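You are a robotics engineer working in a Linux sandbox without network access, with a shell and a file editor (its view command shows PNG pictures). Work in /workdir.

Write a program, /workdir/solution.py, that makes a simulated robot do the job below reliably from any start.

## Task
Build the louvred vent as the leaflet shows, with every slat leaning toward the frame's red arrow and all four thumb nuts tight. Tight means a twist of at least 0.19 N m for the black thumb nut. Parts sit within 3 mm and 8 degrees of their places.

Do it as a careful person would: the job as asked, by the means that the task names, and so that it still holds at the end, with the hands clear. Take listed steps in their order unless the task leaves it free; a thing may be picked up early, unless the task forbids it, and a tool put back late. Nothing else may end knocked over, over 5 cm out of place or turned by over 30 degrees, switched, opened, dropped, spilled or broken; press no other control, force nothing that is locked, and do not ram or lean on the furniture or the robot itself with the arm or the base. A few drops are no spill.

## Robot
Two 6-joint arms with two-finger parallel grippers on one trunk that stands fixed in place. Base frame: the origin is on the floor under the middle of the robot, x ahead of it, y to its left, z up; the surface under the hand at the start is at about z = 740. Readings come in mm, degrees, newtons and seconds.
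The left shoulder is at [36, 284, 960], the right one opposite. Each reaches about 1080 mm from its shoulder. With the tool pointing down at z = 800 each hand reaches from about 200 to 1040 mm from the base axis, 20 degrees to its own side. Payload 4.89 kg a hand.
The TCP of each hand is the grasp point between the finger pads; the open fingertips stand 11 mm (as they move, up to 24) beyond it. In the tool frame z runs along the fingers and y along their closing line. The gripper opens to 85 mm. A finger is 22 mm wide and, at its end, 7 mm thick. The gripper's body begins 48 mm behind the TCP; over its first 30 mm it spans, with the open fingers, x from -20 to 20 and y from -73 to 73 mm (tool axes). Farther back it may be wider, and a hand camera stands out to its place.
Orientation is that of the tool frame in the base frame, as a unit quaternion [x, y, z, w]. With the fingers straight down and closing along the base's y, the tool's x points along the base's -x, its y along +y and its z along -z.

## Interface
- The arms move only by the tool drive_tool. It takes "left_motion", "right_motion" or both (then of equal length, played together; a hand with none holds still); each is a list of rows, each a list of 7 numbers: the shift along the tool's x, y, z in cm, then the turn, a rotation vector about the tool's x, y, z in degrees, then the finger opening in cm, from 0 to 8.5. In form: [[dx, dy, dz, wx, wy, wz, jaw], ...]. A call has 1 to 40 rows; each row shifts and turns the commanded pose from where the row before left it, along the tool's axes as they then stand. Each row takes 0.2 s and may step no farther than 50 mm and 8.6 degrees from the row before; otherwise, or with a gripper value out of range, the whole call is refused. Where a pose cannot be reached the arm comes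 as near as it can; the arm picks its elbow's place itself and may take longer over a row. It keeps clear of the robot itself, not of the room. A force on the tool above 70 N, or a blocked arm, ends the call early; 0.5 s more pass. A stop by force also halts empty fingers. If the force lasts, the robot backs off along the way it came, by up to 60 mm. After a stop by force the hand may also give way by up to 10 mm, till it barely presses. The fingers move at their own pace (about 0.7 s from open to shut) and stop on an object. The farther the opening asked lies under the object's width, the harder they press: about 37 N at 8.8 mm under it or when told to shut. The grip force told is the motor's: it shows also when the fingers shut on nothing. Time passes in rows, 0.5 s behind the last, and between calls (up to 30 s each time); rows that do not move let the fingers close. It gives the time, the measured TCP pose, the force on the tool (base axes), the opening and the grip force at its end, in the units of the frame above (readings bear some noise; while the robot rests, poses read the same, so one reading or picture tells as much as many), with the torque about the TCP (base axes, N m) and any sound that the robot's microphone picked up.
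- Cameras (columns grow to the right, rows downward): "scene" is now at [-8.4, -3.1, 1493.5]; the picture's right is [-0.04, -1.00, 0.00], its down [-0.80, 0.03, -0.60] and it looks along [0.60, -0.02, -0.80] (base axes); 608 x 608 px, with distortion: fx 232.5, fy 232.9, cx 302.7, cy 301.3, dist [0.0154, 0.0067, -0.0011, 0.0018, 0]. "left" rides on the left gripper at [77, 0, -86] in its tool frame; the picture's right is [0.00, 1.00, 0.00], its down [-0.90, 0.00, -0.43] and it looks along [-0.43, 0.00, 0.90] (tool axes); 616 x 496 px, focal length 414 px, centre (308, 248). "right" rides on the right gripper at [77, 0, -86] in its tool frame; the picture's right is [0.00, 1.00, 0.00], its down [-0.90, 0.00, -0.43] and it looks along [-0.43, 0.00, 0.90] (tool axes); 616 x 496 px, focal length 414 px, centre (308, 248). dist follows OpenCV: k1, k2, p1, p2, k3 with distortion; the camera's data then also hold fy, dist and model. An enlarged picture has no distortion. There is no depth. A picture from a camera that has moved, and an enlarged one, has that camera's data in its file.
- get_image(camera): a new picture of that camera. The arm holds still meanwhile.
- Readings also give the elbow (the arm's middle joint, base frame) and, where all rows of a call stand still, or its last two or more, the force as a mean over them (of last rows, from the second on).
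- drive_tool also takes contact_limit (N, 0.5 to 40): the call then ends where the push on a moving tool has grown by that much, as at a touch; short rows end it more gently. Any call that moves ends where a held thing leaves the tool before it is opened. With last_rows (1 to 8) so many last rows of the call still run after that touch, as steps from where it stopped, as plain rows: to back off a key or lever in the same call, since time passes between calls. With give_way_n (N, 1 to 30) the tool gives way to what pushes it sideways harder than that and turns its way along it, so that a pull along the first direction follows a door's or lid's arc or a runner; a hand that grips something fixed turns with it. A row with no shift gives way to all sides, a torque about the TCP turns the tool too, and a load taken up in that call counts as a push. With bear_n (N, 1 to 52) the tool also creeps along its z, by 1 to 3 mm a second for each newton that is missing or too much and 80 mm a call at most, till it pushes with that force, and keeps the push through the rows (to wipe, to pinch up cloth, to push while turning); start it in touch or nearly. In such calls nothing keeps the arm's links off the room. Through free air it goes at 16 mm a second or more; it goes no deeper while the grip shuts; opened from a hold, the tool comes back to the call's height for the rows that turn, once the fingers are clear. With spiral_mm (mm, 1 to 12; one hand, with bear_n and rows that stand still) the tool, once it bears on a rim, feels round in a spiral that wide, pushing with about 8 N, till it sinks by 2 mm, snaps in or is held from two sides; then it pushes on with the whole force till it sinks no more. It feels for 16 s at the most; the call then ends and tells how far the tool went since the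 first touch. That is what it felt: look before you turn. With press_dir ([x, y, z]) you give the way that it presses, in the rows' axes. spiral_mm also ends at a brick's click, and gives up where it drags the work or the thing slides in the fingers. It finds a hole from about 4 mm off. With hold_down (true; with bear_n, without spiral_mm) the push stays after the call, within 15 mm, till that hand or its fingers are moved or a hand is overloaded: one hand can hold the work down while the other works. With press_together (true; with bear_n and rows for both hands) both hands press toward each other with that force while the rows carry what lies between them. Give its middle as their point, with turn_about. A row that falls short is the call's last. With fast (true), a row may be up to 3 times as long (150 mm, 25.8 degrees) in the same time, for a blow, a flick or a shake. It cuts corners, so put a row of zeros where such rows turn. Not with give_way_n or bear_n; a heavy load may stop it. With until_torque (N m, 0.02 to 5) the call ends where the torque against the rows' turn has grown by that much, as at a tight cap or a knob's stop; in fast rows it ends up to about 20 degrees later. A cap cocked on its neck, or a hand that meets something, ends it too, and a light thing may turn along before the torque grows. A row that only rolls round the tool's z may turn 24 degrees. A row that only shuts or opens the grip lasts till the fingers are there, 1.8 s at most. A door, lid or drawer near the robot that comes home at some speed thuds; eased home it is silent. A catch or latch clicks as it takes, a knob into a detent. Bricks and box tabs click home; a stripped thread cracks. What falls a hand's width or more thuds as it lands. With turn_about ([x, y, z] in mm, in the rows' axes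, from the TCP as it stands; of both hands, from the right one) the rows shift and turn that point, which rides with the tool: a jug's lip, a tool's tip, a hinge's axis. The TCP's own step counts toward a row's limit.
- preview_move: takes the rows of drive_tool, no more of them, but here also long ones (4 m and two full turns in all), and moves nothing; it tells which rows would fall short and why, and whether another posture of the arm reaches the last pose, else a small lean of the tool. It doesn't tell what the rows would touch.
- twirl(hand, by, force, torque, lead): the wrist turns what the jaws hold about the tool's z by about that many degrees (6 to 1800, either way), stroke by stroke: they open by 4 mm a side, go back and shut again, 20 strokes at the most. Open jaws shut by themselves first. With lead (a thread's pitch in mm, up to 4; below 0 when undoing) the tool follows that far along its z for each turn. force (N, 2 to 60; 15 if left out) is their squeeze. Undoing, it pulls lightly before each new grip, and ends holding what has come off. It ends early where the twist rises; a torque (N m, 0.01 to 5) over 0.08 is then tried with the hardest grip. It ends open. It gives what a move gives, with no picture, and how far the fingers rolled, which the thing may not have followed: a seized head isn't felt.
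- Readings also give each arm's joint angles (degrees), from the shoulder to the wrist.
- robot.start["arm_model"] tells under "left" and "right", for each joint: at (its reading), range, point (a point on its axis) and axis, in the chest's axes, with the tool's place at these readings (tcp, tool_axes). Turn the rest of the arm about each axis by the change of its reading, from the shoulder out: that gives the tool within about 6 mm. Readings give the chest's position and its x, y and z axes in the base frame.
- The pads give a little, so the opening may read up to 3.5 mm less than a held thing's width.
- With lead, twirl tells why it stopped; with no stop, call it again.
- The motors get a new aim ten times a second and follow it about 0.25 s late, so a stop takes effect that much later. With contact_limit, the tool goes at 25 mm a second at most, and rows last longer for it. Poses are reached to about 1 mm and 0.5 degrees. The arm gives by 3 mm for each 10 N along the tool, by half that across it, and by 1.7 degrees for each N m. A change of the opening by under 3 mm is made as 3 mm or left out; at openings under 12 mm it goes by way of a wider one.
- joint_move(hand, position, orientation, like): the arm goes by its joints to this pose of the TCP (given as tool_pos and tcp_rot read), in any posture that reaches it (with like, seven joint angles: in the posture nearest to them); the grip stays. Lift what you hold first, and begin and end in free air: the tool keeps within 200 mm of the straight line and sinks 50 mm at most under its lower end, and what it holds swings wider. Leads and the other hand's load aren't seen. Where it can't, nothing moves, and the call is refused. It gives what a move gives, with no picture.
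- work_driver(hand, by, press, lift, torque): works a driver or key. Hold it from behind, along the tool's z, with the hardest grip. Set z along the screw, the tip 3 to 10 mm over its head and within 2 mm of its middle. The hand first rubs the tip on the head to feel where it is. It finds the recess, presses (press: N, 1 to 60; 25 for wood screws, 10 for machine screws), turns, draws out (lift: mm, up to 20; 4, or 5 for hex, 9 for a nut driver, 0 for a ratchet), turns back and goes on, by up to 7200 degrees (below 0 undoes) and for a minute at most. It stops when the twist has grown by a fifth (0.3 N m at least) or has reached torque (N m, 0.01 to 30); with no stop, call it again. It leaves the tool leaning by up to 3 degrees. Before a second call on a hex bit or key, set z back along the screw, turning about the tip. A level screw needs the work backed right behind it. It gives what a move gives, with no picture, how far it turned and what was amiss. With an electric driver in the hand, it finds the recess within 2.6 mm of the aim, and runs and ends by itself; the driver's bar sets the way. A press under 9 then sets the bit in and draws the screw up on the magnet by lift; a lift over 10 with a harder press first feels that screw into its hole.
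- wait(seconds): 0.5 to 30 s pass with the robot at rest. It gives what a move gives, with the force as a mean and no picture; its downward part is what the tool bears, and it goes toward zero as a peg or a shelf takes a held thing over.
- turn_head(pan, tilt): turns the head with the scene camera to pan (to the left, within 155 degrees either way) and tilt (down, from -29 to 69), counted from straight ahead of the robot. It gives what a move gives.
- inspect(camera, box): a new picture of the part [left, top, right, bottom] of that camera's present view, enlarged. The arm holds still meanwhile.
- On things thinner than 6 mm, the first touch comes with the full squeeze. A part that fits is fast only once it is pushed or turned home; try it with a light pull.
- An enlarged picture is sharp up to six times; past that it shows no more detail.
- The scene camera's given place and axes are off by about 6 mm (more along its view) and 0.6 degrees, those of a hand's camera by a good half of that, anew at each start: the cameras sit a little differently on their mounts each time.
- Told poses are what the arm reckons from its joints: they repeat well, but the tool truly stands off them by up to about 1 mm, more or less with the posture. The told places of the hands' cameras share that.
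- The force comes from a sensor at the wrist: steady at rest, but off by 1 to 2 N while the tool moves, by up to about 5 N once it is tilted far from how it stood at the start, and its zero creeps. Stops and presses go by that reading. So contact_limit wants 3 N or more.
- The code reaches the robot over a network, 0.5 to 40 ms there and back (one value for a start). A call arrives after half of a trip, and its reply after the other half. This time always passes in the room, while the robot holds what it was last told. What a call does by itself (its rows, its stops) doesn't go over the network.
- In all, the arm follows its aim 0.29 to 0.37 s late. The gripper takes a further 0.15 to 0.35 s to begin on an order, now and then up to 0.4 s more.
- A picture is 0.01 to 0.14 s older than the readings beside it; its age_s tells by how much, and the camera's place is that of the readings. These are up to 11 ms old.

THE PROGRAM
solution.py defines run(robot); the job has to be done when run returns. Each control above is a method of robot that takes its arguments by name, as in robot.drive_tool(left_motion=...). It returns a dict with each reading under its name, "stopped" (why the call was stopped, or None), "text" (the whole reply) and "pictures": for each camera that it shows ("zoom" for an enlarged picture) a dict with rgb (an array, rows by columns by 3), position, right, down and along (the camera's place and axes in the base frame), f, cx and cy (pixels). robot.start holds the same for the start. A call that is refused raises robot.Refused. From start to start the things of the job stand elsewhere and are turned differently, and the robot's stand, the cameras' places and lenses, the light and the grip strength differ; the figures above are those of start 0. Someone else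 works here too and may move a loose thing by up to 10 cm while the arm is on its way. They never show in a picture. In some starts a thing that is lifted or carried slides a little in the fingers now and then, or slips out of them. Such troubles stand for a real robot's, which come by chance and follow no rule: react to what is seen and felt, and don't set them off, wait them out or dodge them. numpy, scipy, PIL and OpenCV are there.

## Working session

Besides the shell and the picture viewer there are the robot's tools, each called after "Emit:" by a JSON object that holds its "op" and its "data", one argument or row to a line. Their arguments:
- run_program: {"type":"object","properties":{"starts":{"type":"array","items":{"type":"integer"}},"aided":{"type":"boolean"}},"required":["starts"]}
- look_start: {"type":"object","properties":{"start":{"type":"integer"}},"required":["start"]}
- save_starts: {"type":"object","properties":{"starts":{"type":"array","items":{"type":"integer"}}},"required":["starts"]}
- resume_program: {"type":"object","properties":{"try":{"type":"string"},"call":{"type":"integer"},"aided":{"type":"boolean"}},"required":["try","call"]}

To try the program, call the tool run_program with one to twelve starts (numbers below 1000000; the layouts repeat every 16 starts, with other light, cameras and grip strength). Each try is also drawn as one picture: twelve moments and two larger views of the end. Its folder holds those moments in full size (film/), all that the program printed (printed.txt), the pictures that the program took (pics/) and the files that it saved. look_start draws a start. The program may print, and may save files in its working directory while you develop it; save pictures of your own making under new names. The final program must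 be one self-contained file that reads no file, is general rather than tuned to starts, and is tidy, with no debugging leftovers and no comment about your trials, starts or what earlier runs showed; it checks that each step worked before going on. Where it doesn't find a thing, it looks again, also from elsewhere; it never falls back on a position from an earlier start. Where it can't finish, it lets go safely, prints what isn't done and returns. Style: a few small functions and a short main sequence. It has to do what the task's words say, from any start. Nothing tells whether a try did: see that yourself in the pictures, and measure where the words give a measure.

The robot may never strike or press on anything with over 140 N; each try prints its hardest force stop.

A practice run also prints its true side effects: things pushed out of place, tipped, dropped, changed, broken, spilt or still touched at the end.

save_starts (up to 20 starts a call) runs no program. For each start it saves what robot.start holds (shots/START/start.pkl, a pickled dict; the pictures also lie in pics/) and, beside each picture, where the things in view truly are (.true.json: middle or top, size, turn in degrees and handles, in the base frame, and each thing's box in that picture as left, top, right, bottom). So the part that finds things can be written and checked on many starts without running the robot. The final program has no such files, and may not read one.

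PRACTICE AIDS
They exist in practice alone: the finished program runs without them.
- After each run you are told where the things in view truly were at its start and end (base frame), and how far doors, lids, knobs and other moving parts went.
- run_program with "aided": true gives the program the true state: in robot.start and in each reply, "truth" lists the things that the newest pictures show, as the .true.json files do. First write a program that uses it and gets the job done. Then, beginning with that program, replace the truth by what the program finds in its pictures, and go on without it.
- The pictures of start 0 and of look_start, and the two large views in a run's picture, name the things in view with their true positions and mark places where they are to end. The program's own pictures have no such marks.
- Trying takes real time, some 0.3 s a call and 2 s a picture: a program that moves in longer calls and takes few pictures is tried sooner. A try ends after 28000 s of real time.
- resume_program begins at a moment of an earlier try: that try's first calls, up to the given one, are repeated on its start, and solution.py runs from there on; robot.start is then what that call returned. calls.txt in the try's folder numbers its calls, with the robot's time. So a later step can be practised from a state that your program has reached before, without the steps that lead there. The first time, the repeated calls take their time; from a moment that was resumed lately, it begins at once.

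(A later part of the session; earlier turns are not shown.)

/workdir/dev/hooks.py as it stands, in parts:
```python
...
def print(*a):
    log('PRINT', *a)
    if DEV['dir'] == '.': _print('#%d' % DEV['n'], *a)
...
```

Emit:
{"op": "run_program", "data": {
  "starts": [2047,2048,2049,2050,2051,2052,2053,2054,2055,2056,2057,2058]
}}

```text
start 2047: the program ran to its end; ended at 1788 s after 602 calls; force stops 0; side effects: none; picture: runs/053_start2047/film.png
truly, at the start (base frame, mm): vent frame middle [636.0, -65.0, 771.0], turned -88.0 degrees; slotted comb middle [453.0, 279.0, 750.0], turned -100.0 degrees; slotted comb middle [521.0, 204.0, 750.0], turned -85.0 degrees; louvre slat middle [675.0, 327.0, 769.0], turned 90.0 degrees; louvre slat middle [675.0, 297.0, 769.0], turned 90.0 degrees; louvre slat middle [573.0, 453.0, 744.0], turned 133.0 degrees; louvre slat middle [786.0, 64.0, 744.0], turned 0.0 degrees; louvre slat middle [636.0, 223.0, 768.0], turned -90.0 degrees; louvre slat middle [675.0, 163.0, 769.0], turned -90.0 degrees; louvre slat middle [675.0, 133.0, 769.0], turned -90.0 degrees; louvre slat middle [794.0, -108.0, 744.0], turned -8.0 degrees; spacer sleeve middle [541.0, -575.0, 763.0], turned 24.0 degrees; spacer sleeve middle [421.0, -354.0, 763.0], turned 95.0 degrees; spacer sleeve middle [707.0, -234.0, 763.0], turned -80.0 degrees; spacer sleeve middle [522.0, -334.0, 769.0], turned -102.0 degrees; finger guard middle [718.0, -466.0, 751.0], turned -78.0 degrees
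truly, at the end (base frame, mm): vent frame middle [635.0, -65.0, 771.0], turned -88.0 degrees; slotted comb middle [694.0, -63.0, 752.0], turned 92.0 degrees; slotted comb middle [577.0, -66.0, 752.0], turned -89.0 degrees; louvre slat middle [636.0, -82.0, 768.0], turned -89.0 degrees; louvre slat middle [635.0, -61.0, 768.0], turned -89.0 degrees; louvre slat middle [636.0, -103.0, 768.0], turned -89.0 degrees; louvre slat middle [637.0, -124.0, 768.0], turned -89.0 degrees; louvre slat middle [635.0, -19.0, 768.0], turned -89.0 degrees; louvre slat middle [634.0, 2.0, 768.0], turned -89.0 degrees; louvre slat middle [635.0, -40.0, 768.0], turned -89.0 degrees; louvre slat middle [637.0, -145.0, 768.0], turned -89.0 degrees; spacer sleeve middle [575.0, 38.0, 767.0], turned 41.0 degrees; spacer sleeve middle [691.0, 41.0, 767.0], turned 95.0 degrees; finger guard middle [636.0, -64.0, 801.0], turned -89.0 degrees; black thumb nut middle [575.0, 37.0, 800.0], turned 148.0 degrees; black thumb nut middle [580.0, -170.0, 800.0], turned 31.0 degrees
The vent is built and its nuts are tight.

start 2048: the program ran to its end; ended at 1987 s after 658 calls; force stops 0; side effects: none; picture: runs/053_start2048/film.png
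truly, at the start (base frame, mm): vent frame middle [744.0, -106.0, 771.0], turned -93.0 degrees; slotted comb middle [536.0, 230.0, 750.0], turned -95.0 degrees; slotted comb middle [601.0, 220.0, 750.0], turned -92.0 degrees; louvre slat middle [621.0, 430.0, 744.0], turned 157.0 degrees; louvre slat middle [913.0, 299.0, 744.0], turned 3.0 degrees; louvre slat middle [775.0, 267.0, 769.0], turned 90.0 degrees; louvre slat middle [775.0, 223.0, 769.0], turned -90.0 degrees; louvre slat middle [775.0, 193.0, 769.0], turned -90.0 degrees; louvre slat middle [887.0, 60.0, 744.0], turned -12.0 degrees; louvre slat middle [542.0, -24.0, 744.0], turned -157.0 degrees; louvre slat middle [732.0, 73.0, 752.0], turned 102.0 degrees; spacer sleeve middle [555.0, -148.0, 763.0], turned -162.0 degrees; spacer sleeve middle [600.0, -148.0, 763.0], turned 129.0 degrees; spacer sleeve middle [521.0, -174.0, 763.0], turned 72.0 degrees; spacer sleeve middle [802.0, -346.0, 763.0], turned 9.0 degrees; finger guard middle [799.0, -493.0, 751.0], turned -26.0 degrees
truly, at the end (base frame, mm): vent frame middle [743.0, -106.0, 771.0], turned -93.0 degrees; slotted comb middle [686.0, -103.0, 752.0], turned 87.0 degrees; slotted comb middle [802.0, -108.0, 752.0], turned 87.0 degrees; louvre slat middle [744.0, -123.0, 768.0], turned -93.0 degrees; louvre slat middle [741.0, -144.0, 768.0], turned -93.0 degrees; louvre slat middle [747.0, -39.0, 768.0], turned -93.0 degrees; louvre slat middle [746.0, -60.0, 768.0], turned -93.0 degrees; louvre slat middle [745.0, -81.0, 768.0], turned -93.0 degrees; louvre slat middle [739.0, -186.0, 768.0], turned -93.0 degrees; louvre slat middle [744.0, -102.0, 768.0], turned -93.0 degrees; louvre slat middle [741.0, -165.0, 768.0], turned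 -93.0 degrees; spacer sleeve middle [691.0, 2.0, 767.0], turned 63.0 degrees; spacer sleeve middle [797.0, -212.0, 767.0], turned 34.0 degrees; finger guard middle [744.0, -105.0, 801.0], turned -93.0 degrees; black thumb nut middle [806.0, -5.0, 800.0], turned -163.0 degrees; black thumb nut middle [691.0, 1.0, 800.0], turned -22.0 degrees
Looking again: the fingers have no hold of the comb
Looking again: room had to be made round a comb
The vent is built and its nuts are tight.

start 2049: the program ran to its end; ended at 1782 s after 628 calls; force stops 0; side effects: none; picture: runs/053_start2049/film.png
truly, at the start (base frame, mm): vent frame middle [725.0, -80.0, 771.0], turned -90.0 degrees; slotted comb middle [582.0, 168.0, 750.0], turned -89.0 degrees; slotted comb middle [640.0, 257.0, 750.0], turned -92.0 degrees; louvre slat middle [730.0, 431.0, 744.0], turned 23.0 degrees; louvre slat middle [775.0, 297.0, 769.0], turned 90.0 degrees; louvre slat middle [909.0, 334.0, 744.0], turned 165.0 degrees; louvre slat middle [775.0, 223.0, 769.0], turned -90.0 degrees; louvre slat middle [775.0, 193.0, 769.0], turned -90.0 degrees; louvre slat middle [544.0, -9.0, 744.0], turned -109.0 degrees; louvre slat middle [775.0, 133.0, 769.0], turned -90.0 degrees; louvre slat middle [775.0, 103.0, 769.0], turned -90.0 degrees; spacer sleeve middle [901.0, -124.0, 763.0], turned -18.0 degrees; spacer sleeve middle [845.0, -73.0, 763.0], turned 29.0 degrees; spacer sleeve middle [558.0, -556.0, 763.0], turned 111.0 degrees; spacer sleeve middle [595.0, -63.0, 763.0], turned -132.0 degrees; finger guard middle [880.0, -445.0, 751.0], turned 161.0 degrees
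truly, at the end (base frame, mm): vent frame middle [725.0, -80.0, 771.0], turned -90.0 degrees; slotted comb middle [783.0, -80.0, 752.0], turned -90.0 degrees; slotted comb middle [666.0, -79.0, 752.0], turned -90.0 degrees; louvre slat middle [725.0, -118.0, 768.0], turned -90.0 degrees; louvre slat middle [725.0, -13.0, 768.0], turned -90.0 degrees; louvre slat middle [725.0, -139.0, 768.0], turned -90.0 degrees; louvre slat middle [726.0, -34.0, 768.0], turned -90.0 degrees; louvre slat middle [725.0, -55.0, 768.0], turned -90.0 degrees; louvre slat middle [725.0, -160.0, 768.0], turned -90.0 degrees; louvre slat middle [726.0, -76.0, 768.0], turned -90.0 degrees; louvre slat middle [725.0, -97.0, 768.0], turned -90.0 degrees; spacer sleeve middle [783.0, -184.0, 767.0], turned -13.0 degrees; finger guard middle [725.0, -80.0, 801.0], turned 90.0 degrees; black thumb nut middle [783.0, 24.0, 800.0], turned -81.0 degrees; black thumb nut middle [782.0, -184.0, 800.0], turned -111.0 degrees; black thumb nut middle [667.0, 24.0, 800.0], turned 143.0 degrees
Looking again: the fingers have no hold of the nut
The vent is built and its nuts are tight.

start 2050: the program ran to its end; ended at 1865 s after 700 calls; force stops 0; side effects: none; picture: runs/053_start2050/film.png
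truly, at the start (base frame, mm): vent frame middle [675.0, -76.0, 771.0], turned -102.0 degrees; slotted comb middle [513.0, 237.0, 750.0], turned -84.0 degrees; slotted comb middle [594.0, 213.0, 750.0], turned -94.0 degrees; louvre slat middle [725.0, 327.0, 769.0], turned 90.0 degrees; louvre slat middle [707.0, 297.0, 769.0], turned 90.0 degrees; louvre slat middle [725.0, 410.0, 744.0], turned -89.0 degrees; louvre slat middle [725.0, 223.0, 769.0], turned -90.0 degrees; louvre slat middle [725.0, 193.0, 769.0], turned -90.0 degrees; louvre slat middle [447.0, 146.0, 744.0], turned -176.0 degrees; louvre slat middle [725.0, 133.0, 769.0], turned -90.0 degrees; louvre slat middle [725.0, 103.0, 769.0], turned -90.0 degrees; spacer sleeve middle [458.0, -333.0, 763.0], turned -98.0 degrees; spacer sleeve middle [572.0, -505.0, 763.0], turned -179.0 degrees; spacer sleeve middle [468.0, -165.0, 763.0], turned -66.0 degrees; spacer sleeve middle [664.0, -245.0, 763.0], turned 166.0 degrees; finger guard middle [801.0, -421.0, 751.0], turned -167.0 degrees
truly, at the end (base frame, mm): vent frame middle [675.0, -76.0, 771.0], turned -102.0 degrees; slotted comb middle [731.0, -89.0, 752.0], turned -103.0 degrees; slotted comb middle [618.0, -64.0, 752.0], turned 77.0 degrees; louvre slat middle [666.0, -114.0, 768.0], turned -103.0 degrees; louvre slat middle [671.0, -93.0, 768.0], turned -103.0 degrees; louvre slat middle [658.0, -155.0, 768.0], turned -103.0 degrees; louvre slat middle [684.0, -32.0, 768.0], turned -103.0 degrees; louvre slat middle [690.0, -11.0, 768.0], turned -103.0 degrees; louvre slat middle [663.0, -134.0, 768.0], turned -103.0 degrees; louvre slat middle [675.0, -73.0, 768.0], turned -103.0 degrees; louvre slat middle [680.0, -52.0, 768.0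], turned -103.0 degrees; spacer sleeve middle [754.0, 12.0, 767.0], turned 132.0 degrees; spacer sleeve middle [640.0, 38.0, 767.0], turned 10.0 degrees; finger guard middle [675.0, -76.0, 801.0], turned 78.0 degrees; black thumb nut middle [640.0, 38.0, 800.0], turned -74.0 degrees; black thumb nut middle [754.0, 13.0, 800.0], turned 61.0 degrees
Looking again: the slat has slipped out
Looking again: the slat has slipped out
Looking again: the slat has slipped out
The vent is built and its nuts are tight.

start 2051: the program ran to its end; ended at 1813 s after 603 calls; force stops 0; side effects: none; picture: runs/053_start2051/film.png
truly, at the start (base frame, mm): vent frame middle [631.0, -165.0, 771.0], turned 12.0 degrees; slotted comb middle [449.0, 202.0, 750.0], turned 83.0 degrees; slotted comb middle [520.0, 121.0, 750.0], turned -87.0 degrees; louvre slat middle [812.0, 315.0, 744.0], turned 54.0 degrees; louvre slat middle [628.0, 365.0, 744.0], turned -85.0 degrees; louvre slat middle [675.0, 217.0, 769.0], turned 90.0 degrees; louvre slat middle [675.0, 173.0, 769.0], turned -90.0 degrees; louvre slat middle [675.0, 143.0, 769.0], turned -90.0 degrees; louvre slat middle [675.0, 113.0, 769.0], turned -90.0 degrees; louvre slat middle [555.0, 163.0, 744.0], turned -179.0 degrees; louvre slat middle [675.0, 53.0, 769.0], turned -90.0 degrees; spacer sleeve middle [610.0, -568.0, 763.0], turned 17.0 degrees; spacer sleeve middle [414.0, -438.0, 763.0], turned 163.0 degrees; spacer sleeve middle [733.0, -330.0, 763.0], turned 49.0 degrees; spacer sleeve middle [693.0, -349.0, 763.0], turned -112.0 degrees; finger guard middle [754.0, -504.0, 751.0], turned -94.0 degrees
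truly, at the end (base frame, mm): vent frame middle [630.0, -165.0, 771.0], turned 12.0 degrees; slotted comb middle [644.0, -222.0, 752.0], turned 12.0 degrees; slotted comb middle [619.0, -109.0, 752.0], turned 12.0 degrees; louvre slat middle [709.0, -147.0, 768.0], turned 12.0 degrees; louvre slat middle [689.0, -153.0, 768.0], turned 12.0 degrees; louvre slat middle [586.0, -175.0, 768.0], turned 12.0 degrees; louvre slat middle [566.0, -180.0, 768.0], turned 12.0 degrees; louvre slat middle [627.0, -166.0, 768.0], turned 12.0 degrees; louvre slat middle [648.0, -162.0, 768.0], turned 12.0 degrees; louvre slat middle [668.0, -157.0, 768.0], turned 12.0 degrees; louvre slat middle [607.0, -170.0, 768.0], turned 12.0 degrees; spacer sleeve middle [516.0, -130.0, 767.0], turned 67.0 degrees; finger guard middle [631.0, -166.0, 801.0], turned 12.0 degrees; black thumb nut middle [744.0, -200.0, 800.0], turned 149.0 degrees; black thumb nut middle [720.0, -86.0, 800.0], turned -52.0 degrees; black thumb nut middle [516.0, -131.0, 800.0], turned 134.0 degrees
The vent is built and its nuts are tight.

start 2052: the program ran to its end; ended at 1785 s after 615 calls; force stops 0; side effects: none; picture: runs/053_start2052/film.png
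truly, at the start (base frame, mm): vent frame middle [601.0, -26.0, 771.0], turned 81.0 degrees; slotted comb middle [541.0, 250.0, 750.0], turned 95.0 degrees; slotted comb middle [622.0, 249.0, 750.0], turned -90.0 degrees; louvre slat middle [775.0, 377.0, 769.0], turned 90.0 degrees; louvre slat middle [788.0, 466.0, 744.0], turned -148.0 degrees; louvre slat middle [678.0, 343.0, 744.0], turned 7.0 degrees; louvre slat middle [775.0, 273.0, 769.0], turned -90.0 degrees; louvre slat middle [775.0, 243.0, 769.0], turned -90.0 degrees; louvre slat middle [775.0, 213.0, 769.0], turned -90.0 degrees; louvre slat middle [793.0, 67.0, 744.0], turned 135.0 degrees; louvre slat middle [775.0, 153.0, 769.0], turned -90.0 degrees; spacer sleeve middle [525.0, -216.0, 763.0], turned 16.0 degrees; spacer sleeve middle [516.0, -308.0, 763.0], turned 22.0 degrees; spacer sleeve middle [681.0, -342.0, 763.0], turned 71.0 degrees; spacer sleeve middle [826.0, -102.0, 763.0], turned 15.0 degrees; finger guard middle [787.0, -325.0, 751.0], turned -92.0 degrees
truly, at the end (base frame, mm): vent frame middle [600.0, -26.0, 771.0], turned 81.0 degrees; slotted comb middle [543.0, -17.0, 752.0], turned -99.0 degrees; slotted comb middle [658.0, -35.0, 752.0], turned 81.0 degrees; louvre slat middle [594.0, -71.0, 768.0], turned 81.0 degrees; louvre slat middle [609.0, 32.0, 768.0], turned 81.0 degrees; louvre slat middle [606.0, 12.0, 768.0], turned 81.0 degrees; louvre slat middle [591.0, -92.0, 768.0], turned 81.0 degrees; louvre slat middle [597.0, -51.0, 768.0], turned 81.0 degrees; louvre slat middle [601.0, -30.0, 768.0], turned 81.0 degrees; louvre slat middle [612.0, 53.0, 768.0], turned 81.0 degrees; louvre slat middle [604.0, -9.0, 768.0], turned 81.0 degrees; spacer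 sleeve middle [527.0, -120.0, 767.0], turned 56.0 degrees; finger guard middle [600.0, -26.0, 801.0], turned -99.0 degrees; black thumb nut middle [673.0, 68.0, 800.0], turned 20.0 degrees; black thumb nut middle [558.0, 86.0, 800.0], turned -102.0 degrees; black thumb nut middle [641.0, -138.0, 800.0], turned -162.0 degrees
The vent is built and its nuts are tight.

start 2053: the program ran to its end; ended at 1966 s after 724 calls; force stops 0; side effects: none; picture: runs/053_start2053/film.png
truly, at the start (base frame, mm): vent frame middle [725.0, -26.0, 771.0], turned -89.0 degrees; slotted comb middle [563.0, 231.0, 750.0], turned 92.0 degrees; slotted comb middle [625.0, 243.0, 750.0], turned -86.0 degrees; louvre slat middle [775.0, 377.0, 769.0], turned 90.0 degrees; louvre slat middle [775.0, 347.0, 769.0], turned 90.0 degrees; louvre slat middle [862.0, 303.0, 767.0], turned -92.0 degrees; louvre slat middle [775.0, 273.0, 769.0], turned -90.0 degrees; louvre slat middle [717.0, 482.0, 744.0], turned 49.0 degrees; louvre slat middle [503.0, 199.0, 744.0], turned -174.0 degrees; louvre slat middle [896.0, -51.0, 744.0], turned 24.0 degrees; louvre slat middle [775.0, 153.0, 769.0], turned -90.0 degrees; spacer sleeve middle [637.0, -449.0, 746.0], turned 1.0 degrees; spacer sleeve middle [614.0, -23.0, 763.0], turned 22.0 degrees; spacer sleeve middle [859.0, -161.0, 763.0], turned 151.0 degrees; spacer sleeve middle [681.0, -323.0, 763.0], turned -159.0 degrees; finger guard middle [824.0, -312.0, 751.0], turned -95.0 degrees
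truly, at the end (base frame, mm): vent frame middle [725.0, -26.0, 771.0], turned -88.0 degrees; slotted comb middle [783.0, -24.0, 752.0], turned 92.0 degrees; slotted comb middle [666.0, -27.0, 752.0], turned -88.0 degrees; louvre slat middle [724.0, -1.0, 768.0], turned -88.0 degrees; louvre slat middle [724.0, 20.0, 768.0], turned -88.0 degrees; louvre slat middle [727.0, -43.0, 768.0], turned -88.0 degrees; louvre slat middle [723.0, 41.0, 768.0], turned -88.0 degrees; louvre slat middle [726.0, -64.0, 768.0], turned -88.0 degrees; louvre slat middle [726.0, -85.0, 768.0], turned -88.0 degrees; louvre slat middle [727.0, -106.0, 768.0], turned -88.0 degrees; louvre slat middle [725.0, -22.0, 768.0], turned -88.0 degrees; spacer sleeve middle [780.0, 80.0, 767.0], turned 25.0 degrees; spacer sleeve middle [664.0, 77.0, 767.0], turned 99.0 degrees; finger guard middle [725.0, -26.0, 801.0], turned 92.0 degrees; black thumb nut middle [785.0, -128.0, 800.0], turned 178.0 degrees; black thumb nut middle [780.0, 80.0, 800.0], turned -68.0 degrees
Looking again: the guard has slipped out
Looking again: the nut has slipped out
Looking again: a nut had to be set down on its way
Looking again: a nut had to be set down on its way
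The vent is built and its nuts are tight.

start 2054: the program ran to its end; ended at 1738 s after 616 calls; force stops 0; side effects: none; picture: runs/053_start2054/film.png
truly, at the start (base frame, mm): vent frame middle [768.0, -87.0, 771.0], turned 176.0 degrees; slotted comb middle [629.0, 156.0, 750.0], turned -92.0 degrees; slotted comb middle [674.0, 142.0, 750.0], turned -92.0 degrees; louvre slat middle [591.0, 101.0, 744.0], turned -4.0 degrees; louvre slat middle [978.0, 238.0, 744.0], turned -103.0 degrees; louvre slat middle [711.0, 282.0, 744.0], turned -178.0 degrees; louvre slat middle [825.0, 173.0, 769.0], turned -90.0 degrees; louvre slat middle [825.0, 143.0, 769.0], turned -90.0 degrees; louvre slat middle [825.0, 113.0, 769.0], turned -90.0 degrees; louvre slat middle [825.0, 83.0, 769.0], turned -90.0 degrees; louvre slat middle [825.0, 53.0, 769.0], turned -90.0 degrees; spacer sleeve middle [619.0, -240.0, 763.0], turned -177.0 degrees; spacer sleeve middle [577.0, -94.0, 763.0], turned 58.0 degrees; spacer sleeve middle [657.0, -584.0, 763.0], turned -54.0 degrees; spacer sleeve middle [726.0, -304.0, 763.0], turned -68.0 degrees; finger guard middle [868.0, -438.0, 751.0], turned -98.0 degrees
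truly, at the end (base frame, mm): vent frame middle [758.0, -91.0, 771.0], turned 176.0 degrees; slotted comb middle [754.0, -149.0, 752.0], turned -4.0 degrees; slotted comb middle [762.0, -33.0, 752.0], turned 176.0 degrees; louvre slat middle [719.0, -89.0, 768.0], turned 176.0 degrees; louvre slat middle [678.0, -85.0, 768.0], turned 176.0 degrees; louvre slat middle [698.0, -87.0, 768.0], turned 176.0 degrees; louvre slat middle [782.0, -93.0, 768.0], turned 176.0 degrees; louvre slat middle [761.0, -92.0, 768.0], turned 176.0 degrees; louvre slat middle [740.0, -91.0, 768.0], turned 176.0 degrees; spacer sleeve middle [658.0, -26.0, 767.0], turned -163.0 degrees; spacer sleeve middle [865.0, -40.0, 767.0], turned -159.0 degrees; spacer sleeve middle [650.0, -141.0, 767.0], turned -27.0 degrees; finger guard middle [757.0, -91.0, 801.0], turned -4.0 degrees; black thumb nut middle [658.0, -26.0, 800.0], turned 146.0 degrees; black thumb nut middle [650.0, -142.0, 800.0], turned -105.0 degrees; black thumb nut middle [857.0, -156.0, 800.0], turned -17.0 degrees
The vent is built and its nuts are tight.

start 2055: the program ran to its end; ended at 1890 s after 696 calls; force stops 0; side effects: none; picture: runs/053_start2055/film.png
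truly, at the start (base frame, mm): vent frame middle [637.0, -129.0, 771.0], turned -88.0 degrees; slotted comb middle [485.0, 153.0, 750.0], turned -108.0 degrees; slotted comb middle [561.0, 195.0, 750.0], turned -92.0 degrees; louvre slat middle [659.0, 383.0, 744.0], turned 70.0 degrees; louvre slat middle [733.0, 83.0, 769.0], turned -90.0 degrees; louvre slat middle [675.0, 217.0, 769.0], turned 90.0 degrees; louvre slat middle [675.0, 173.0, 769.0], turned -90.0 degrees; louvre slat middle [675.0, 143.0, 769.0], turned -90.0 degrees; louvre slat middle [747.0, -140.0, 744.0], turned -175.0 degrees; louvre slat middle [455.0, -84.0, 744.0], turned -14.0 degrees; louvre slat middle [675.0, 53.0, 769.0], turned -90.0 degrees; spacer sleeve middle [487.0, -219.0, 763.0], turned 66.0 degrees; spacer sleeve middle [521.0, -115.0, 763.0], turned 63.0 degrees; spacer sleeve middle [424.0, -325.0, 763.0], turned 86.0 degrees; spacer sleeve middle [510.0, -76.0, 763.0], turned -137.0 degrees; finger guard middle [747.0, -534.0, 751.0], turned -14.0 degrees
truly, at the end (base frame, mm): vent frame middle [636.0, -129.0, 771.0], turned -89.0 degrees; slotted comb middle [695.0, -127.0, 752.0], turned 92.0 degrees; slotted comb middle [578.0, -130.0, 752.0], turned 92.0 degrees; louvre slat middle [639.0, -188.0, 768.0], turned -88.0 degrees; louvre slat middle [638.0, -167.0, 768.0], turned -88.0 degrees; louvre slat middle [635.0, -83.0, 768.0], turned -88.0 degrees; louvre slat middle [636.0, -104.0, 768.0], turned -88.0 degrees; louvre slat middle [637.0, -125.0, 768.0], turned -88.0 degrees; louvre slat middle [635.0, -62.0, 768.0], turned -88.0 degrees; louvre slat middle [639.0, -209.0, 768.0], turned -88.0 degrees; louvre slat middle [637.0, -146.0, 768.0], turned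 -88.0 degrees; spacer sleeve middle [697.0, -232.0, 767.0], turned -99.0 degrees; spacer sleeve middle [692.0, -24.0, 767.0], turned -160.0 degrees; spacer sleeve middle [576.0, -27.0, 767.0], turned -3.0 degrees; finger guard middle [637.0, -130.0, 801.0], turned -89.0 degrees; black thumb nut middle [697.0, -232.0, 800.0], turned -71.0 degrees
Looking again: the slat has slipped out
Looking again: the fingers have no hold of the nut
Looking again: the nut has slipped out
The vent is built and its nuts are tight.

start 2056: the program ran to its end; ended at 1815 s after 664 calls; force stops 0; side effects: none; picture: runs/053_start2056/film.png
truly, at the start (base frame, mm): vent frame middle [793.0, -199.0, 771.0], turned -89.0 degrees; slotted comb middle [612.0, 231.0, 750.0], turned -81.0 degrees; slotted comb middle [678.0, 124.0, 750.0], turned -93.0 degrees; louvre slat middle [825.0, 227.0, 769.0], turned 90.0 degrees; louvre slat middle [713.0, 87.0, 744.0], turned 175.0 degrees; louvre slat middle [825.0, 167.0, 769.0], turned 90.0 degrees; louvre slat middle [825.0, 123.0, 769.0], turned -90.0 degrees; louvre slat middle [825.0, 93.0, 769.0], turned -90.0 degrees; louvre slat middle [825.0, 63.0, 769.0], turned -90.0 degrees; louvre slat middle [802.0, 297.0, 744.0], turned 107.0 degrees; louvre slat middle [825.0, 3.0, 769.0], turned -90.0 degrees; spacer sleeve middle [593.0, -200.0, 763.0], turned -146.0 degrees; spacer sleeve middle [660.0, -659.0, 763.0], turned 34.0 degrees; spacer sleeve middle [616.0, -241.0, 763.0], turned 127.0 degrees; spacer sleeve middle [630.0, -155.0, 763.0], turned -28.0 degrees; finger guard middle [836.0, -501.0, 751.0], turned -74.0 degrees
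truly, at the end (base frame, mm): vent frame middle [793.0, -199.0, 771.0], turned -89.0 degrees; slotted comb middle [736.0, -200.0, 752.0], turned 91.0 degrees; louvre slat middle [793.0, -280.0, 768.0], turned -89.0 degrees; louvre slat middle [794.0, -217.0, 768.0], turned -89.0 degrees; louvre slat middle [795.0, -259.0, 768.0], turned -89.0 degrees; louvre slat middle [793.0, -238.0, 768.0], turned -89.0 degrees; louvre slat middle [795.0, -196.0, 768.0], turned -89.0 degrees; louvre slat middle [794.0, -175.0, 768.0], turned -89.0 degrees; louvre slat middle [793.0, -154.0, 768.0], turned -89.0 degrees; louvre slat middle [792.0, -133.0, 768.0], turned -89.0 degrees; spacer sleeve middle [737.0, -304.0, 767.0], turned 115.0 degrees; finger guard middle [794.0, -200.0, 801.0], turned -89.0 degrees; black thumb nut middle [853.0, -302.0, 800.0], turned -53.0 degrees; black thumb nut middle [850.0, -94.0, 800.0], turned -127.0 degrees; black thumb nut middle [734.0, -96.0, 800.0], turned 177.0 degrees; black thumb nut middle [737.0, -304.0, 800.0], turned 83.0 degrees
Looking again: the slat has slipped out
Looking again: a slat had to be set down on its way
The vent is built and its nuts are tight.

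start 2057: the program ran to its end; ended at 1841 s after 659 calls; force stops 0; side effects: none; picture: runs/053_start2057/film.png
truly, at the start (base frame, mm): vent frame middle [665.0, -132.0, 771.0], turned -91.0 degrees; slotted comb middle [503.0, 102.0, 750.0], turned -85.0 degrees; slotted comb middle [569.0, 173.0, 750.0], turned -87.0 degrees; louvre slat middle [725.0, 277.0, 769.0], turned 90.0 degrees; louvre slat middle [725.0, 247.0, 769.0], turned 90.0 degrees; louvre slat middle [833.0, -182.0, 744.0], turned -5.0 degrees; louvre slat middle [725.0, 173.0, 769.0], turned -90.0 degrees; louvre slat middle [689.0, 349.0, 744.0], turned 77.0 degrees; louvre slat middle [725.0, 113.0, 769.0], turned -90.0 degrees; louvre slat middle [725.0, 83.0, 769.0], turned -90.0 degrees; louvre slat middle [725.0, 53.0, 769.0], turned -90.0 degrees; spacer sleeve middle [547.0, -379.0, 769.0], turned 57.0 degrees; spacer sleeve middle [540.0, -270.0, 763.0], turned 4.0 degrees; spacer sleeve middle [525.0, -106.0, 763.0], turned -149.0 degrees; spacer sleeve middle [646.0, -301.0, 763.0], turned -76.0 degrees; finger guard middle [824.0, -464.0, 751.0], turned -180.0 degrees
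truly, at the end (base frame, mm): vent frame middle [665.0, -132.0, 771.0], turned -91.0 degrees; slotted comb middle [723.0, -133.0, 752.0], turned -91.0 degrees; slotted comb middle [607.0, -130.0, 752.0], turned -91.0 degrees; louvre slat middle [666.0, -107.0, 768.0], turned -91.0 degrees; louvre slat middle [665.0, -128.0, 768.0], turned -91.0 degrees; louvre slat middle [664.0, -212.0, 768.0], turned -91.0 degrees; louvre slat middle [667.0, -86.0, 768.0], turned -91.0 degrees; louvre slat middle [664.0, -191.0, 768.0], turned -91.0 degrees; louvre slat middle [666.0, -65.0, 768.0], turned -91.0 degrees; louvre slat middle [665.0, -149.0, 768.0], turned -91.0 degrees; louvre slat middle [664.0, -170.0, 768.0], turned -91.0 degrees; spacer sleeve middle [726.0, -29.0, 767.0], turned -140.0 degrees; spacer sleeve middle [604.0, -234.0, 767.0], turned -116.0 degrees; spacer sleeve middle [721.0, -237.0, 767.0], turned 90.0 degrees; spacer sleeve middle [610.0, -27.0, 767.0], turned 19.0 degrees; finger guard middle [666.0, -132.0, 801.0], turned 89.0 degrees
Looking again: the fingers met something on their way down
Looking again: the nut has slipped out
The vent is built and its nuts are tight.

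start 2058: the program ran to its end; ended at 1853 s after 639 calls; force stops 0; side effects: none; picture: runs/053_start2058/film.png
truly, at the start (base frame, mm): vent frame middle [754.0, -92.0, 771.0], turned 25.0 degrees; slotted comb middle [553.0, 181.0, 750.0], turned -80.0 degrees; slotted comb middle [636.0, 275.0, 750.0], turned -92.0 degrees; louvre slat middle [743.0, 416.0, 744.0], turned -178.0 degrees; louvre slat middle [775.0, 297.0, 769.0], turned 90.0 degrees; louvre slat middle [775.0, 267.0, 769.0], turned 90.0 degrees; louvre slat middle [797.0, 391.0, 745.0], turned 168.0 degrees; louvre slat middle [775.0, 193.0, 769.0], turned -90.0 degrees; louvre slat middle [775.0, 163.0, 769.0], turned -90.0 degrees; louvre slat middle [775.0, 133.0, 769.0], turned -90.0 degrees; louvre slat middle [775.0, 103.0, 769.0], turned -90.0 degrees; spacer sleeve middle [520.0, -386.0, 763.0], turned -20.0 degrees; spacer sleeve middle [611.0, -518.0, 763.0], turned 156.0 degrees; spacer sleeve middle [589.0, -275.0, 769.0], turned -46.0 degrees; spacer sleeve middle [558.0, -176.0, 763.0], turned 178.0 degrees; finger guard middle [841.0, -451.0, 751.0], turned 109.0 degrees
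truly, at the end (base frame, mm): vent frame middle [753.0, -91.0, 771.0], turned 25.0 degrees; slotted comb middle [779.0, -144.0, 752.0], turned -154.0 degrees; slotted comb middle [728.0, -39.0, 752.0], turned -154.0 degrees; louvre slat middle [825.0, -56.0, 768.0], turned 26.0 degrees; louvre slat middle [788.0, -75.0, 768.0], turned 26.0 degrees; louvre slat middle [693.0, -119.0, 768.0], turned 26.0 degrees; louvre slat middle [807.0, -66.0, 768.0], turned 26.0 degrees; louvre slat middle [712.0, -111.0, 768.0], turned 26.0 degrees; louvre slat middle [731.0, -102.0, 768.0], turned 26.0 degrees; louvre slat middle [750.0, -93.0, 768.0], turned 26.0 degrees; louvre slat middle [769.0, -84.0, 768.0], turned 26.0 degrees; spacer sleeve middle [822.0, 6.0, 767.0], turned -146.0 degrees; spacer sleeve middle [872.0, -99.0, 767.0], turned 22.0 degrees; spacer sleeve middle [635.0, -84.0, 767.0], turned -140.0 degrees; spacer sleeve middle [685.0, -188.0, 767.0], turned 54.0 degrees; finger guard middle [754.0, -91.0, 801.0], turned 26.0 degrees
Looking again: the fingers have no hold of the nut
The vent is built and its nuts are tight.
```

```bash
cd /workdir && cat dev/t61.py; cat mont.py; ls runs/053_start2047 runs/053_start2047/film; ls runs/053_start2047/pics | tail -6; python -c "
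from PIL import Image
print(Image.open('runs/053_start2047/film.png').size)"
```

```text
from t60 import *
V.DEV['quiet']=not os.environ.get('LOUD')
def numbering(run):
    calls=[l.split()[-1] for l in open(f'/workdir/runs/{run}/calls.txt') if l.split() and l.split()[0].isdigit()]
    pics=sorted(int(os.path.basename(f).split('_')[0]) for f in glob.glob(f'/workdir/runs/{run}/pics/*.png'))
    idx=[i for i,c in enumerate(calls) if c in('get_image','inspect')]; return calls,idx,dict(zip(idx[::-1],pics[::-1]))
def nuts(run,f0,f1):
    b=fcal(run,shift(*f0[:2],740)@turn(z=f0[2])); b.frame.pose=shift(*np.subtract(f1[:2],f0[:2]))@b.frame.pose; addbuilt(b,19)
    calls,idx,num=numbering(run); out={}
    for i,c in enumerate(calls[:-1]):
        if c=='twirl' and calls[i+1]!='twirl':
            k=0
            while calls[i-k]=='twirl': k+=1
            ns=[num[j] for j in [j for j in idx if j>i][:2]]; views=[cview(b,run,n) for n in ns]
            aim=views[0].point(np.array([308.,220]),800)
            s=min(range(4),key=lambda s:norm(apply(b.frame.pose,(*STUDS[s],60))-aim)); nut=b.built(NUT)[s]; nut.seat=shift(*STUDS[s],60); b.move_frame(b.frame.pose)
            fp,fm=frame_fit(b,views)
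            if fm>.35: b.move_frame(fp)
            pose,m=max((fit(views,NUT,shift(*at[:2],740+z),(3,3,9,.05,.05,.05),b.besides(nut),reaches=(12,6,3,2)) for z in(60,63,66) for at in (aim,nut.pose[:3,3])),key=lambda r:r[1])
            out[s]='%d z %.1f m%.2f f%.2f x%d'%(ns[0],pose[2,3],m,fm,k)
    print(run[-4:],' | '.join(str(out.get(s)) for s in range(4)),flush=True)
if __name__=='__main__':
  for a in sys.argv[1:]:
    run,*f=a.split(':'); f=[[float(x) for x in g.split(',')] for g in f]; nuts(run,f[0],f[-1])
import sys
from PIL import Image
def mont(files, out, cols=2, size=None):
    ims=[Image.open(f).convert('RGB') if isinstance(f,str) else f for f in files]
    if size: ims=[i.resize((int(i.width*size),int(i.height*size)),Image.LANCZOS) for i in ims]
    w=max(i.width for i in ims); h=max(i.height for i in ims)
    rows=(len(ims)+cols-1)//cols
    M=Image.new('RGB',(w*cols,h*rows))
    for k,i in enumerate(ims): M.paste(i,((k%cols)*w,(k//cols)*h))
    M.save(out)
if __name__=='__main__':
    mont(sys.argv[4:],sys.argv[1],int(sys.argv[2]),float(sys.argv[3]))
runs/053_start2047:
calls.txt
film
film.png
pics
printed.txt
solution.py

runs/053_start2047/film:
00_0s.png
01_41s.png
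02_117s.png
03_164s.png
04_262s.png
05_412s.png
06_615s.png
07_799s.png
08_942s.png
09_1127s.png
10_1462s.png
11_1788s.png
644_right.json
644_right.png
658_right.json
658_right.png
660_right.json
660_right.png
(1280, 1000)
```

```bash
cd /workdir/dev && export OMP_NUM_THREADS=1 PYTHONPATH=.:$PYTHONPATH && (timeout 280 python t61.py 053_start2047:635,-65,-88.5 053_start2048:743,-106,-93 053_start2049:725,-80,-90 053_start2050:675,-76,-102.5 053_start2051:630,-165,12 053_start2052:600,-26,81 > ../tmp/n1.txt 2>&1 & timeout 280 python t61.py 053_start2053:725,-26,-88 053_start2054:758,-91,176:768,-87 053_start2055:636,-129,-88.5 053_start2056:793,-199,-89 053_start2057:665,-132,-91 053_start2058:753,-91,25.5 > ../tmp/n2.txt 2>&1; wait); cat ../tmp/n1.txt ../tmp/n2.txt; cd ..; cmp solution.py tmp/solution_v11.py
```

```text
2047 597 z 800.2 m0.76 f0.66 x4 | 638 z 800.8 m0.85 f0.72 x4 | 658 z 800.2 m0.76 f0.62 x4 | 618 z 799.9 m0.87 f0.76 x4
2048 696 z 800.8 m0.68 f0.66 x6 | 716 z 801.4 m0.86 f0.68 x4 | 673 z 801.2 m0.81 f0.68 x4 | 652 z 800.9 m0.80 f0.71 x4
2049 665 z 799.2 m0.79 f0.65 x4 | 623 z 799.0 m0.84 f0.72 x4 | 685 z 798.6 m0.81 f0.64 x4 | 645 z 798.7 m0.81 f0.55 x4
2050 696 z 798.6 m0.76 f0.59 x4 | 716 z 798.7 m0.77 f0.60 x4 | 756 z 799.5 m0.79 f0.60 x4 | 736 z 798.6 m0.68 f0.62 x4
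2051 638 z 800.1 m0.81 f0.67 x4 | 658 z 800.0 m0.82 f0.73 x4 | 597 z 800.0 m0.87 f0.68 x4 | 617 z 799.6 m0.76 f0.69 x4
2052 672 z 799.5 m0.80 f0.69 x4 | 651 z 799.4 m0.79 f0.67 x4 | 631 z 799.0 m0.81 f0.68 x4 | 610 z 799.4 m0.73 f0.60 x4
2053 743 z 799.7 m0.78 f0.71 x4 | 723 z 799.5 m0.76 f0.66 x4 | 763 z 799.6 m0.82 f0.70 x4 | 783 z 799.7 m0.72 f0.69 x4
2054 654 z 799.7 m0.84 f0.11 x4 | 599 z 799.6 m0.83 f0.52 x4 | 620 z 799.4 m0.81 f0.66 x4 | 674 z 798.7 m0.85 f0.09 x4
2055 711 z 798.7 m0.75 f0.62 x4 | 690 z 798.8 m0.80 f0.67 x4 | 733 z 799.3 m0.76 f0.63 x4 | 753 z 799.2 m0.79 f0.67 x4
2056 722 z 798.5 m0.72 f0.65 x4 | 682 z 799.1 m0.80 f0.66 x4 | 702 z 799.6 m0.78 f0.68 x4 | 661 z 799.9 m0.80 f0.66 x4
2057 654 z 800.5 m0.75 f0.68 x4 | 696 z 800.8 m0.86 f0.67 x4 | 676 z 800.5 m0.80 f0.67 x4 | 716 z 800.5 m0.84 f0.67 x4
2058 678 z 799.2 m0.77 f0.64 x4 | 637 z 799.1 m0.77 f0.57 x4 | 698 z 799.8 m0.73 f0.63 x4 | 658 z 799.8 m0.71 f0.60 x4
```

```bash
cd /workdir && python mont.py tmp/end053.png 4 0.75 $(for s in $(seq 2047 2058); do ls runs/053_start$s/pics/*.png | tail -2 | head -1; done) && python - <<'EOF'
from PIL import Image
ims=[Image.open(f'runs/053_start{s}/film.png').convert('RGB') for s in range(2047,2059)]
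M=Image.new('RGB',(3*640,4*250))
for k,i in enumerate(ims): M.paste(i.crop((0,500,1280,1000)).resize((640,250),Image.LANCZOS),((k%3)*640,(k//3)*250))
M.save('tmp/end053b.png')
EOF
```

```text
(no output)
```

View /workdir/tmp/end053.png

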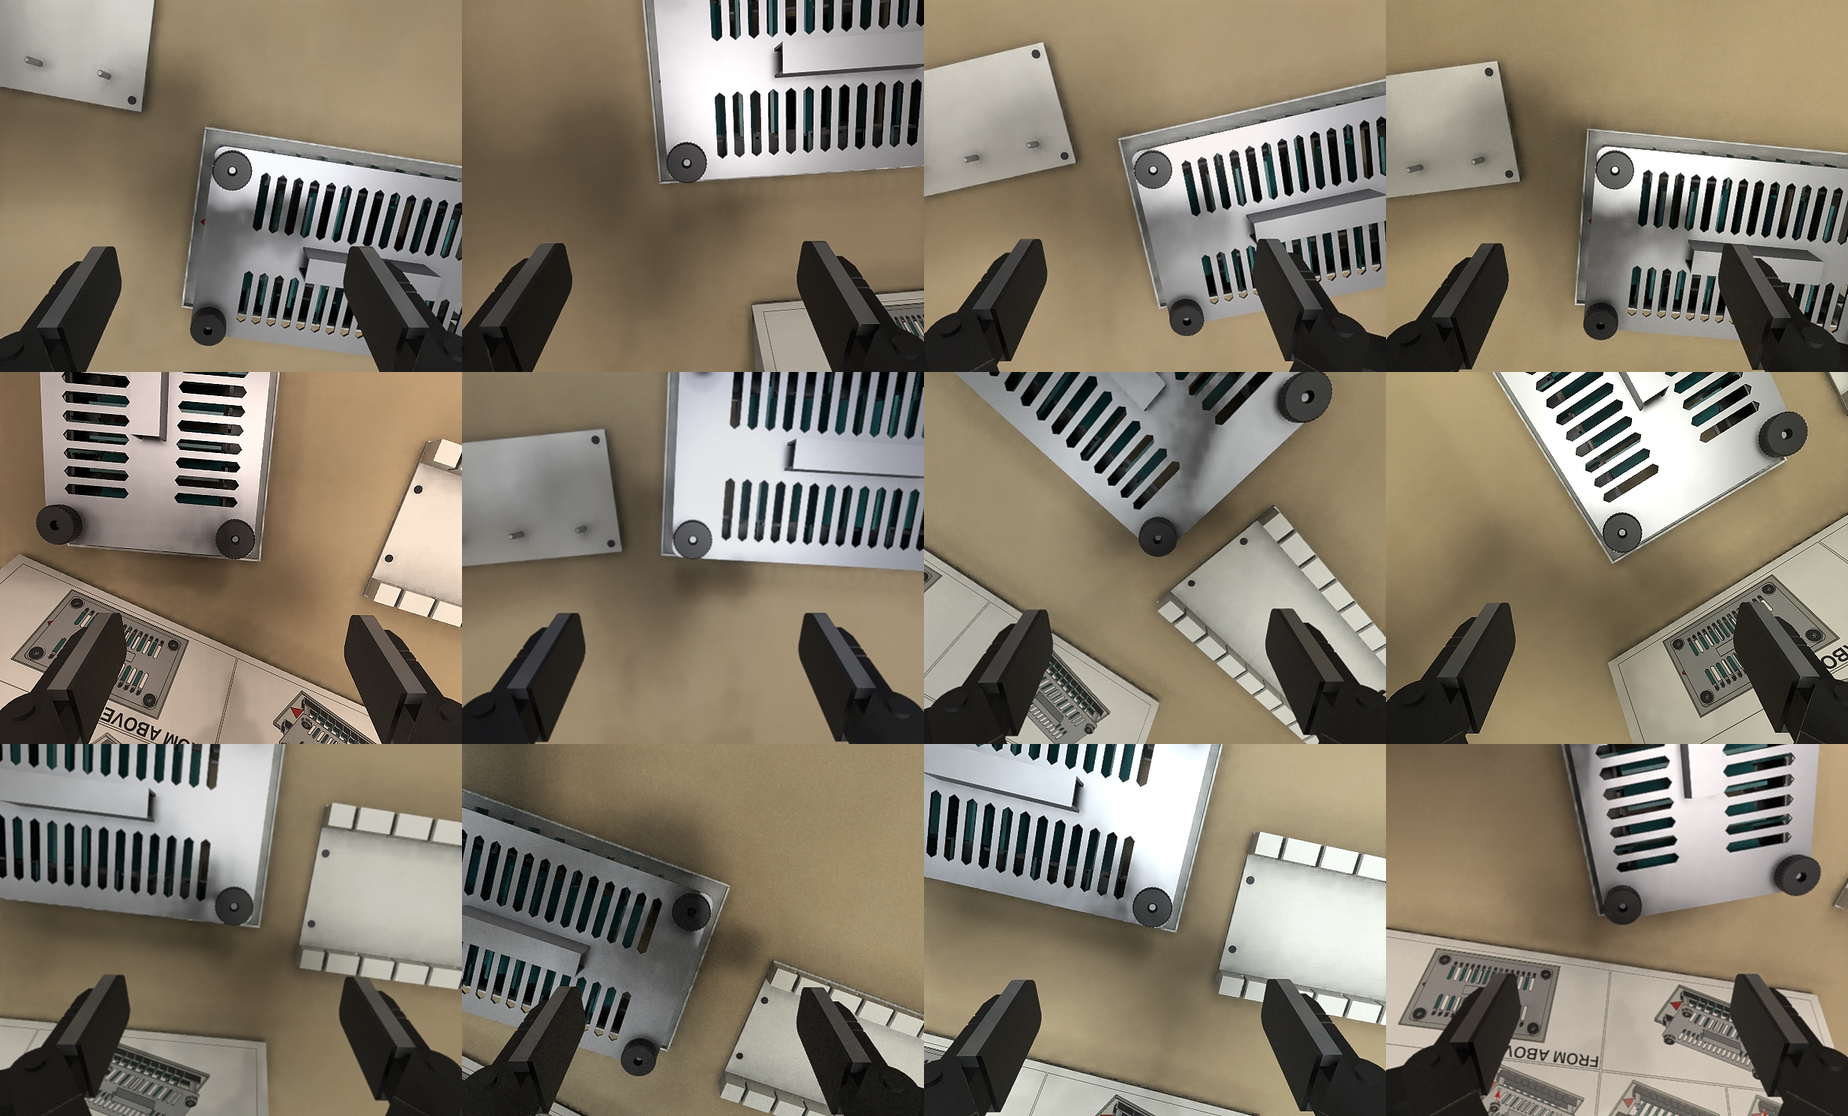

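View /workdir/tmp/end053b.png

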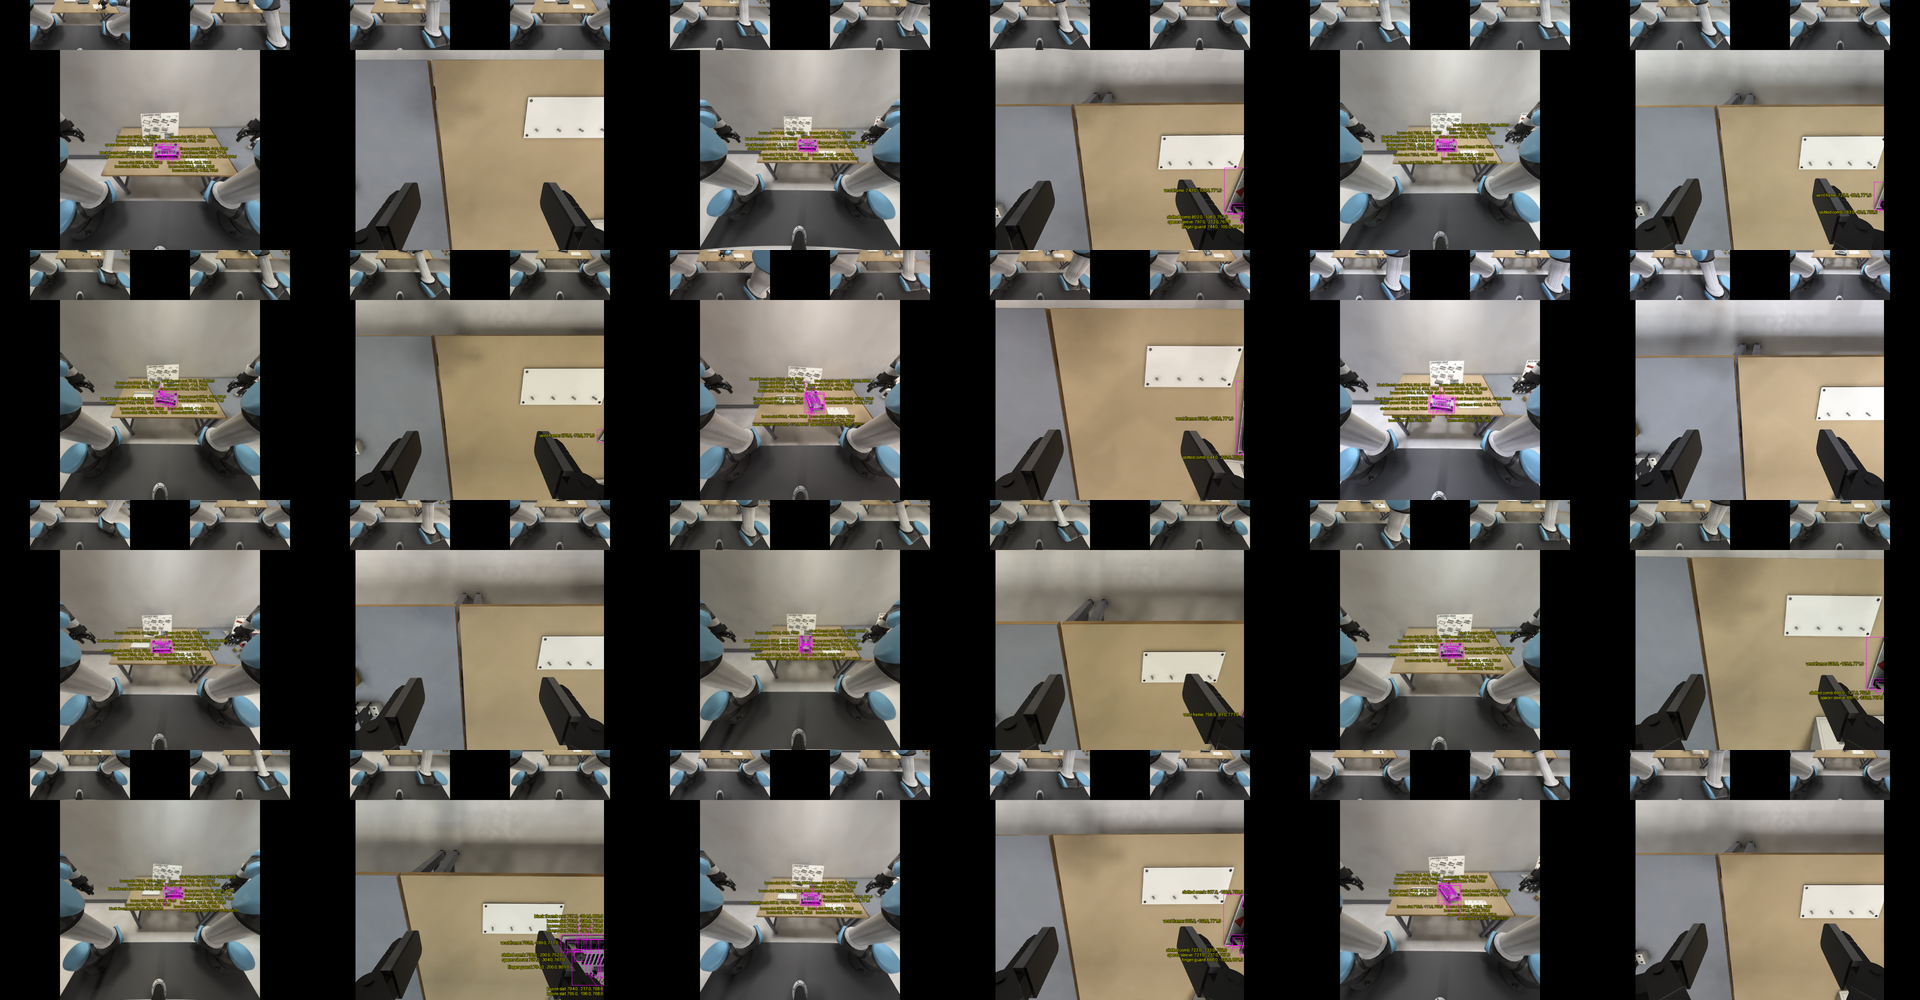

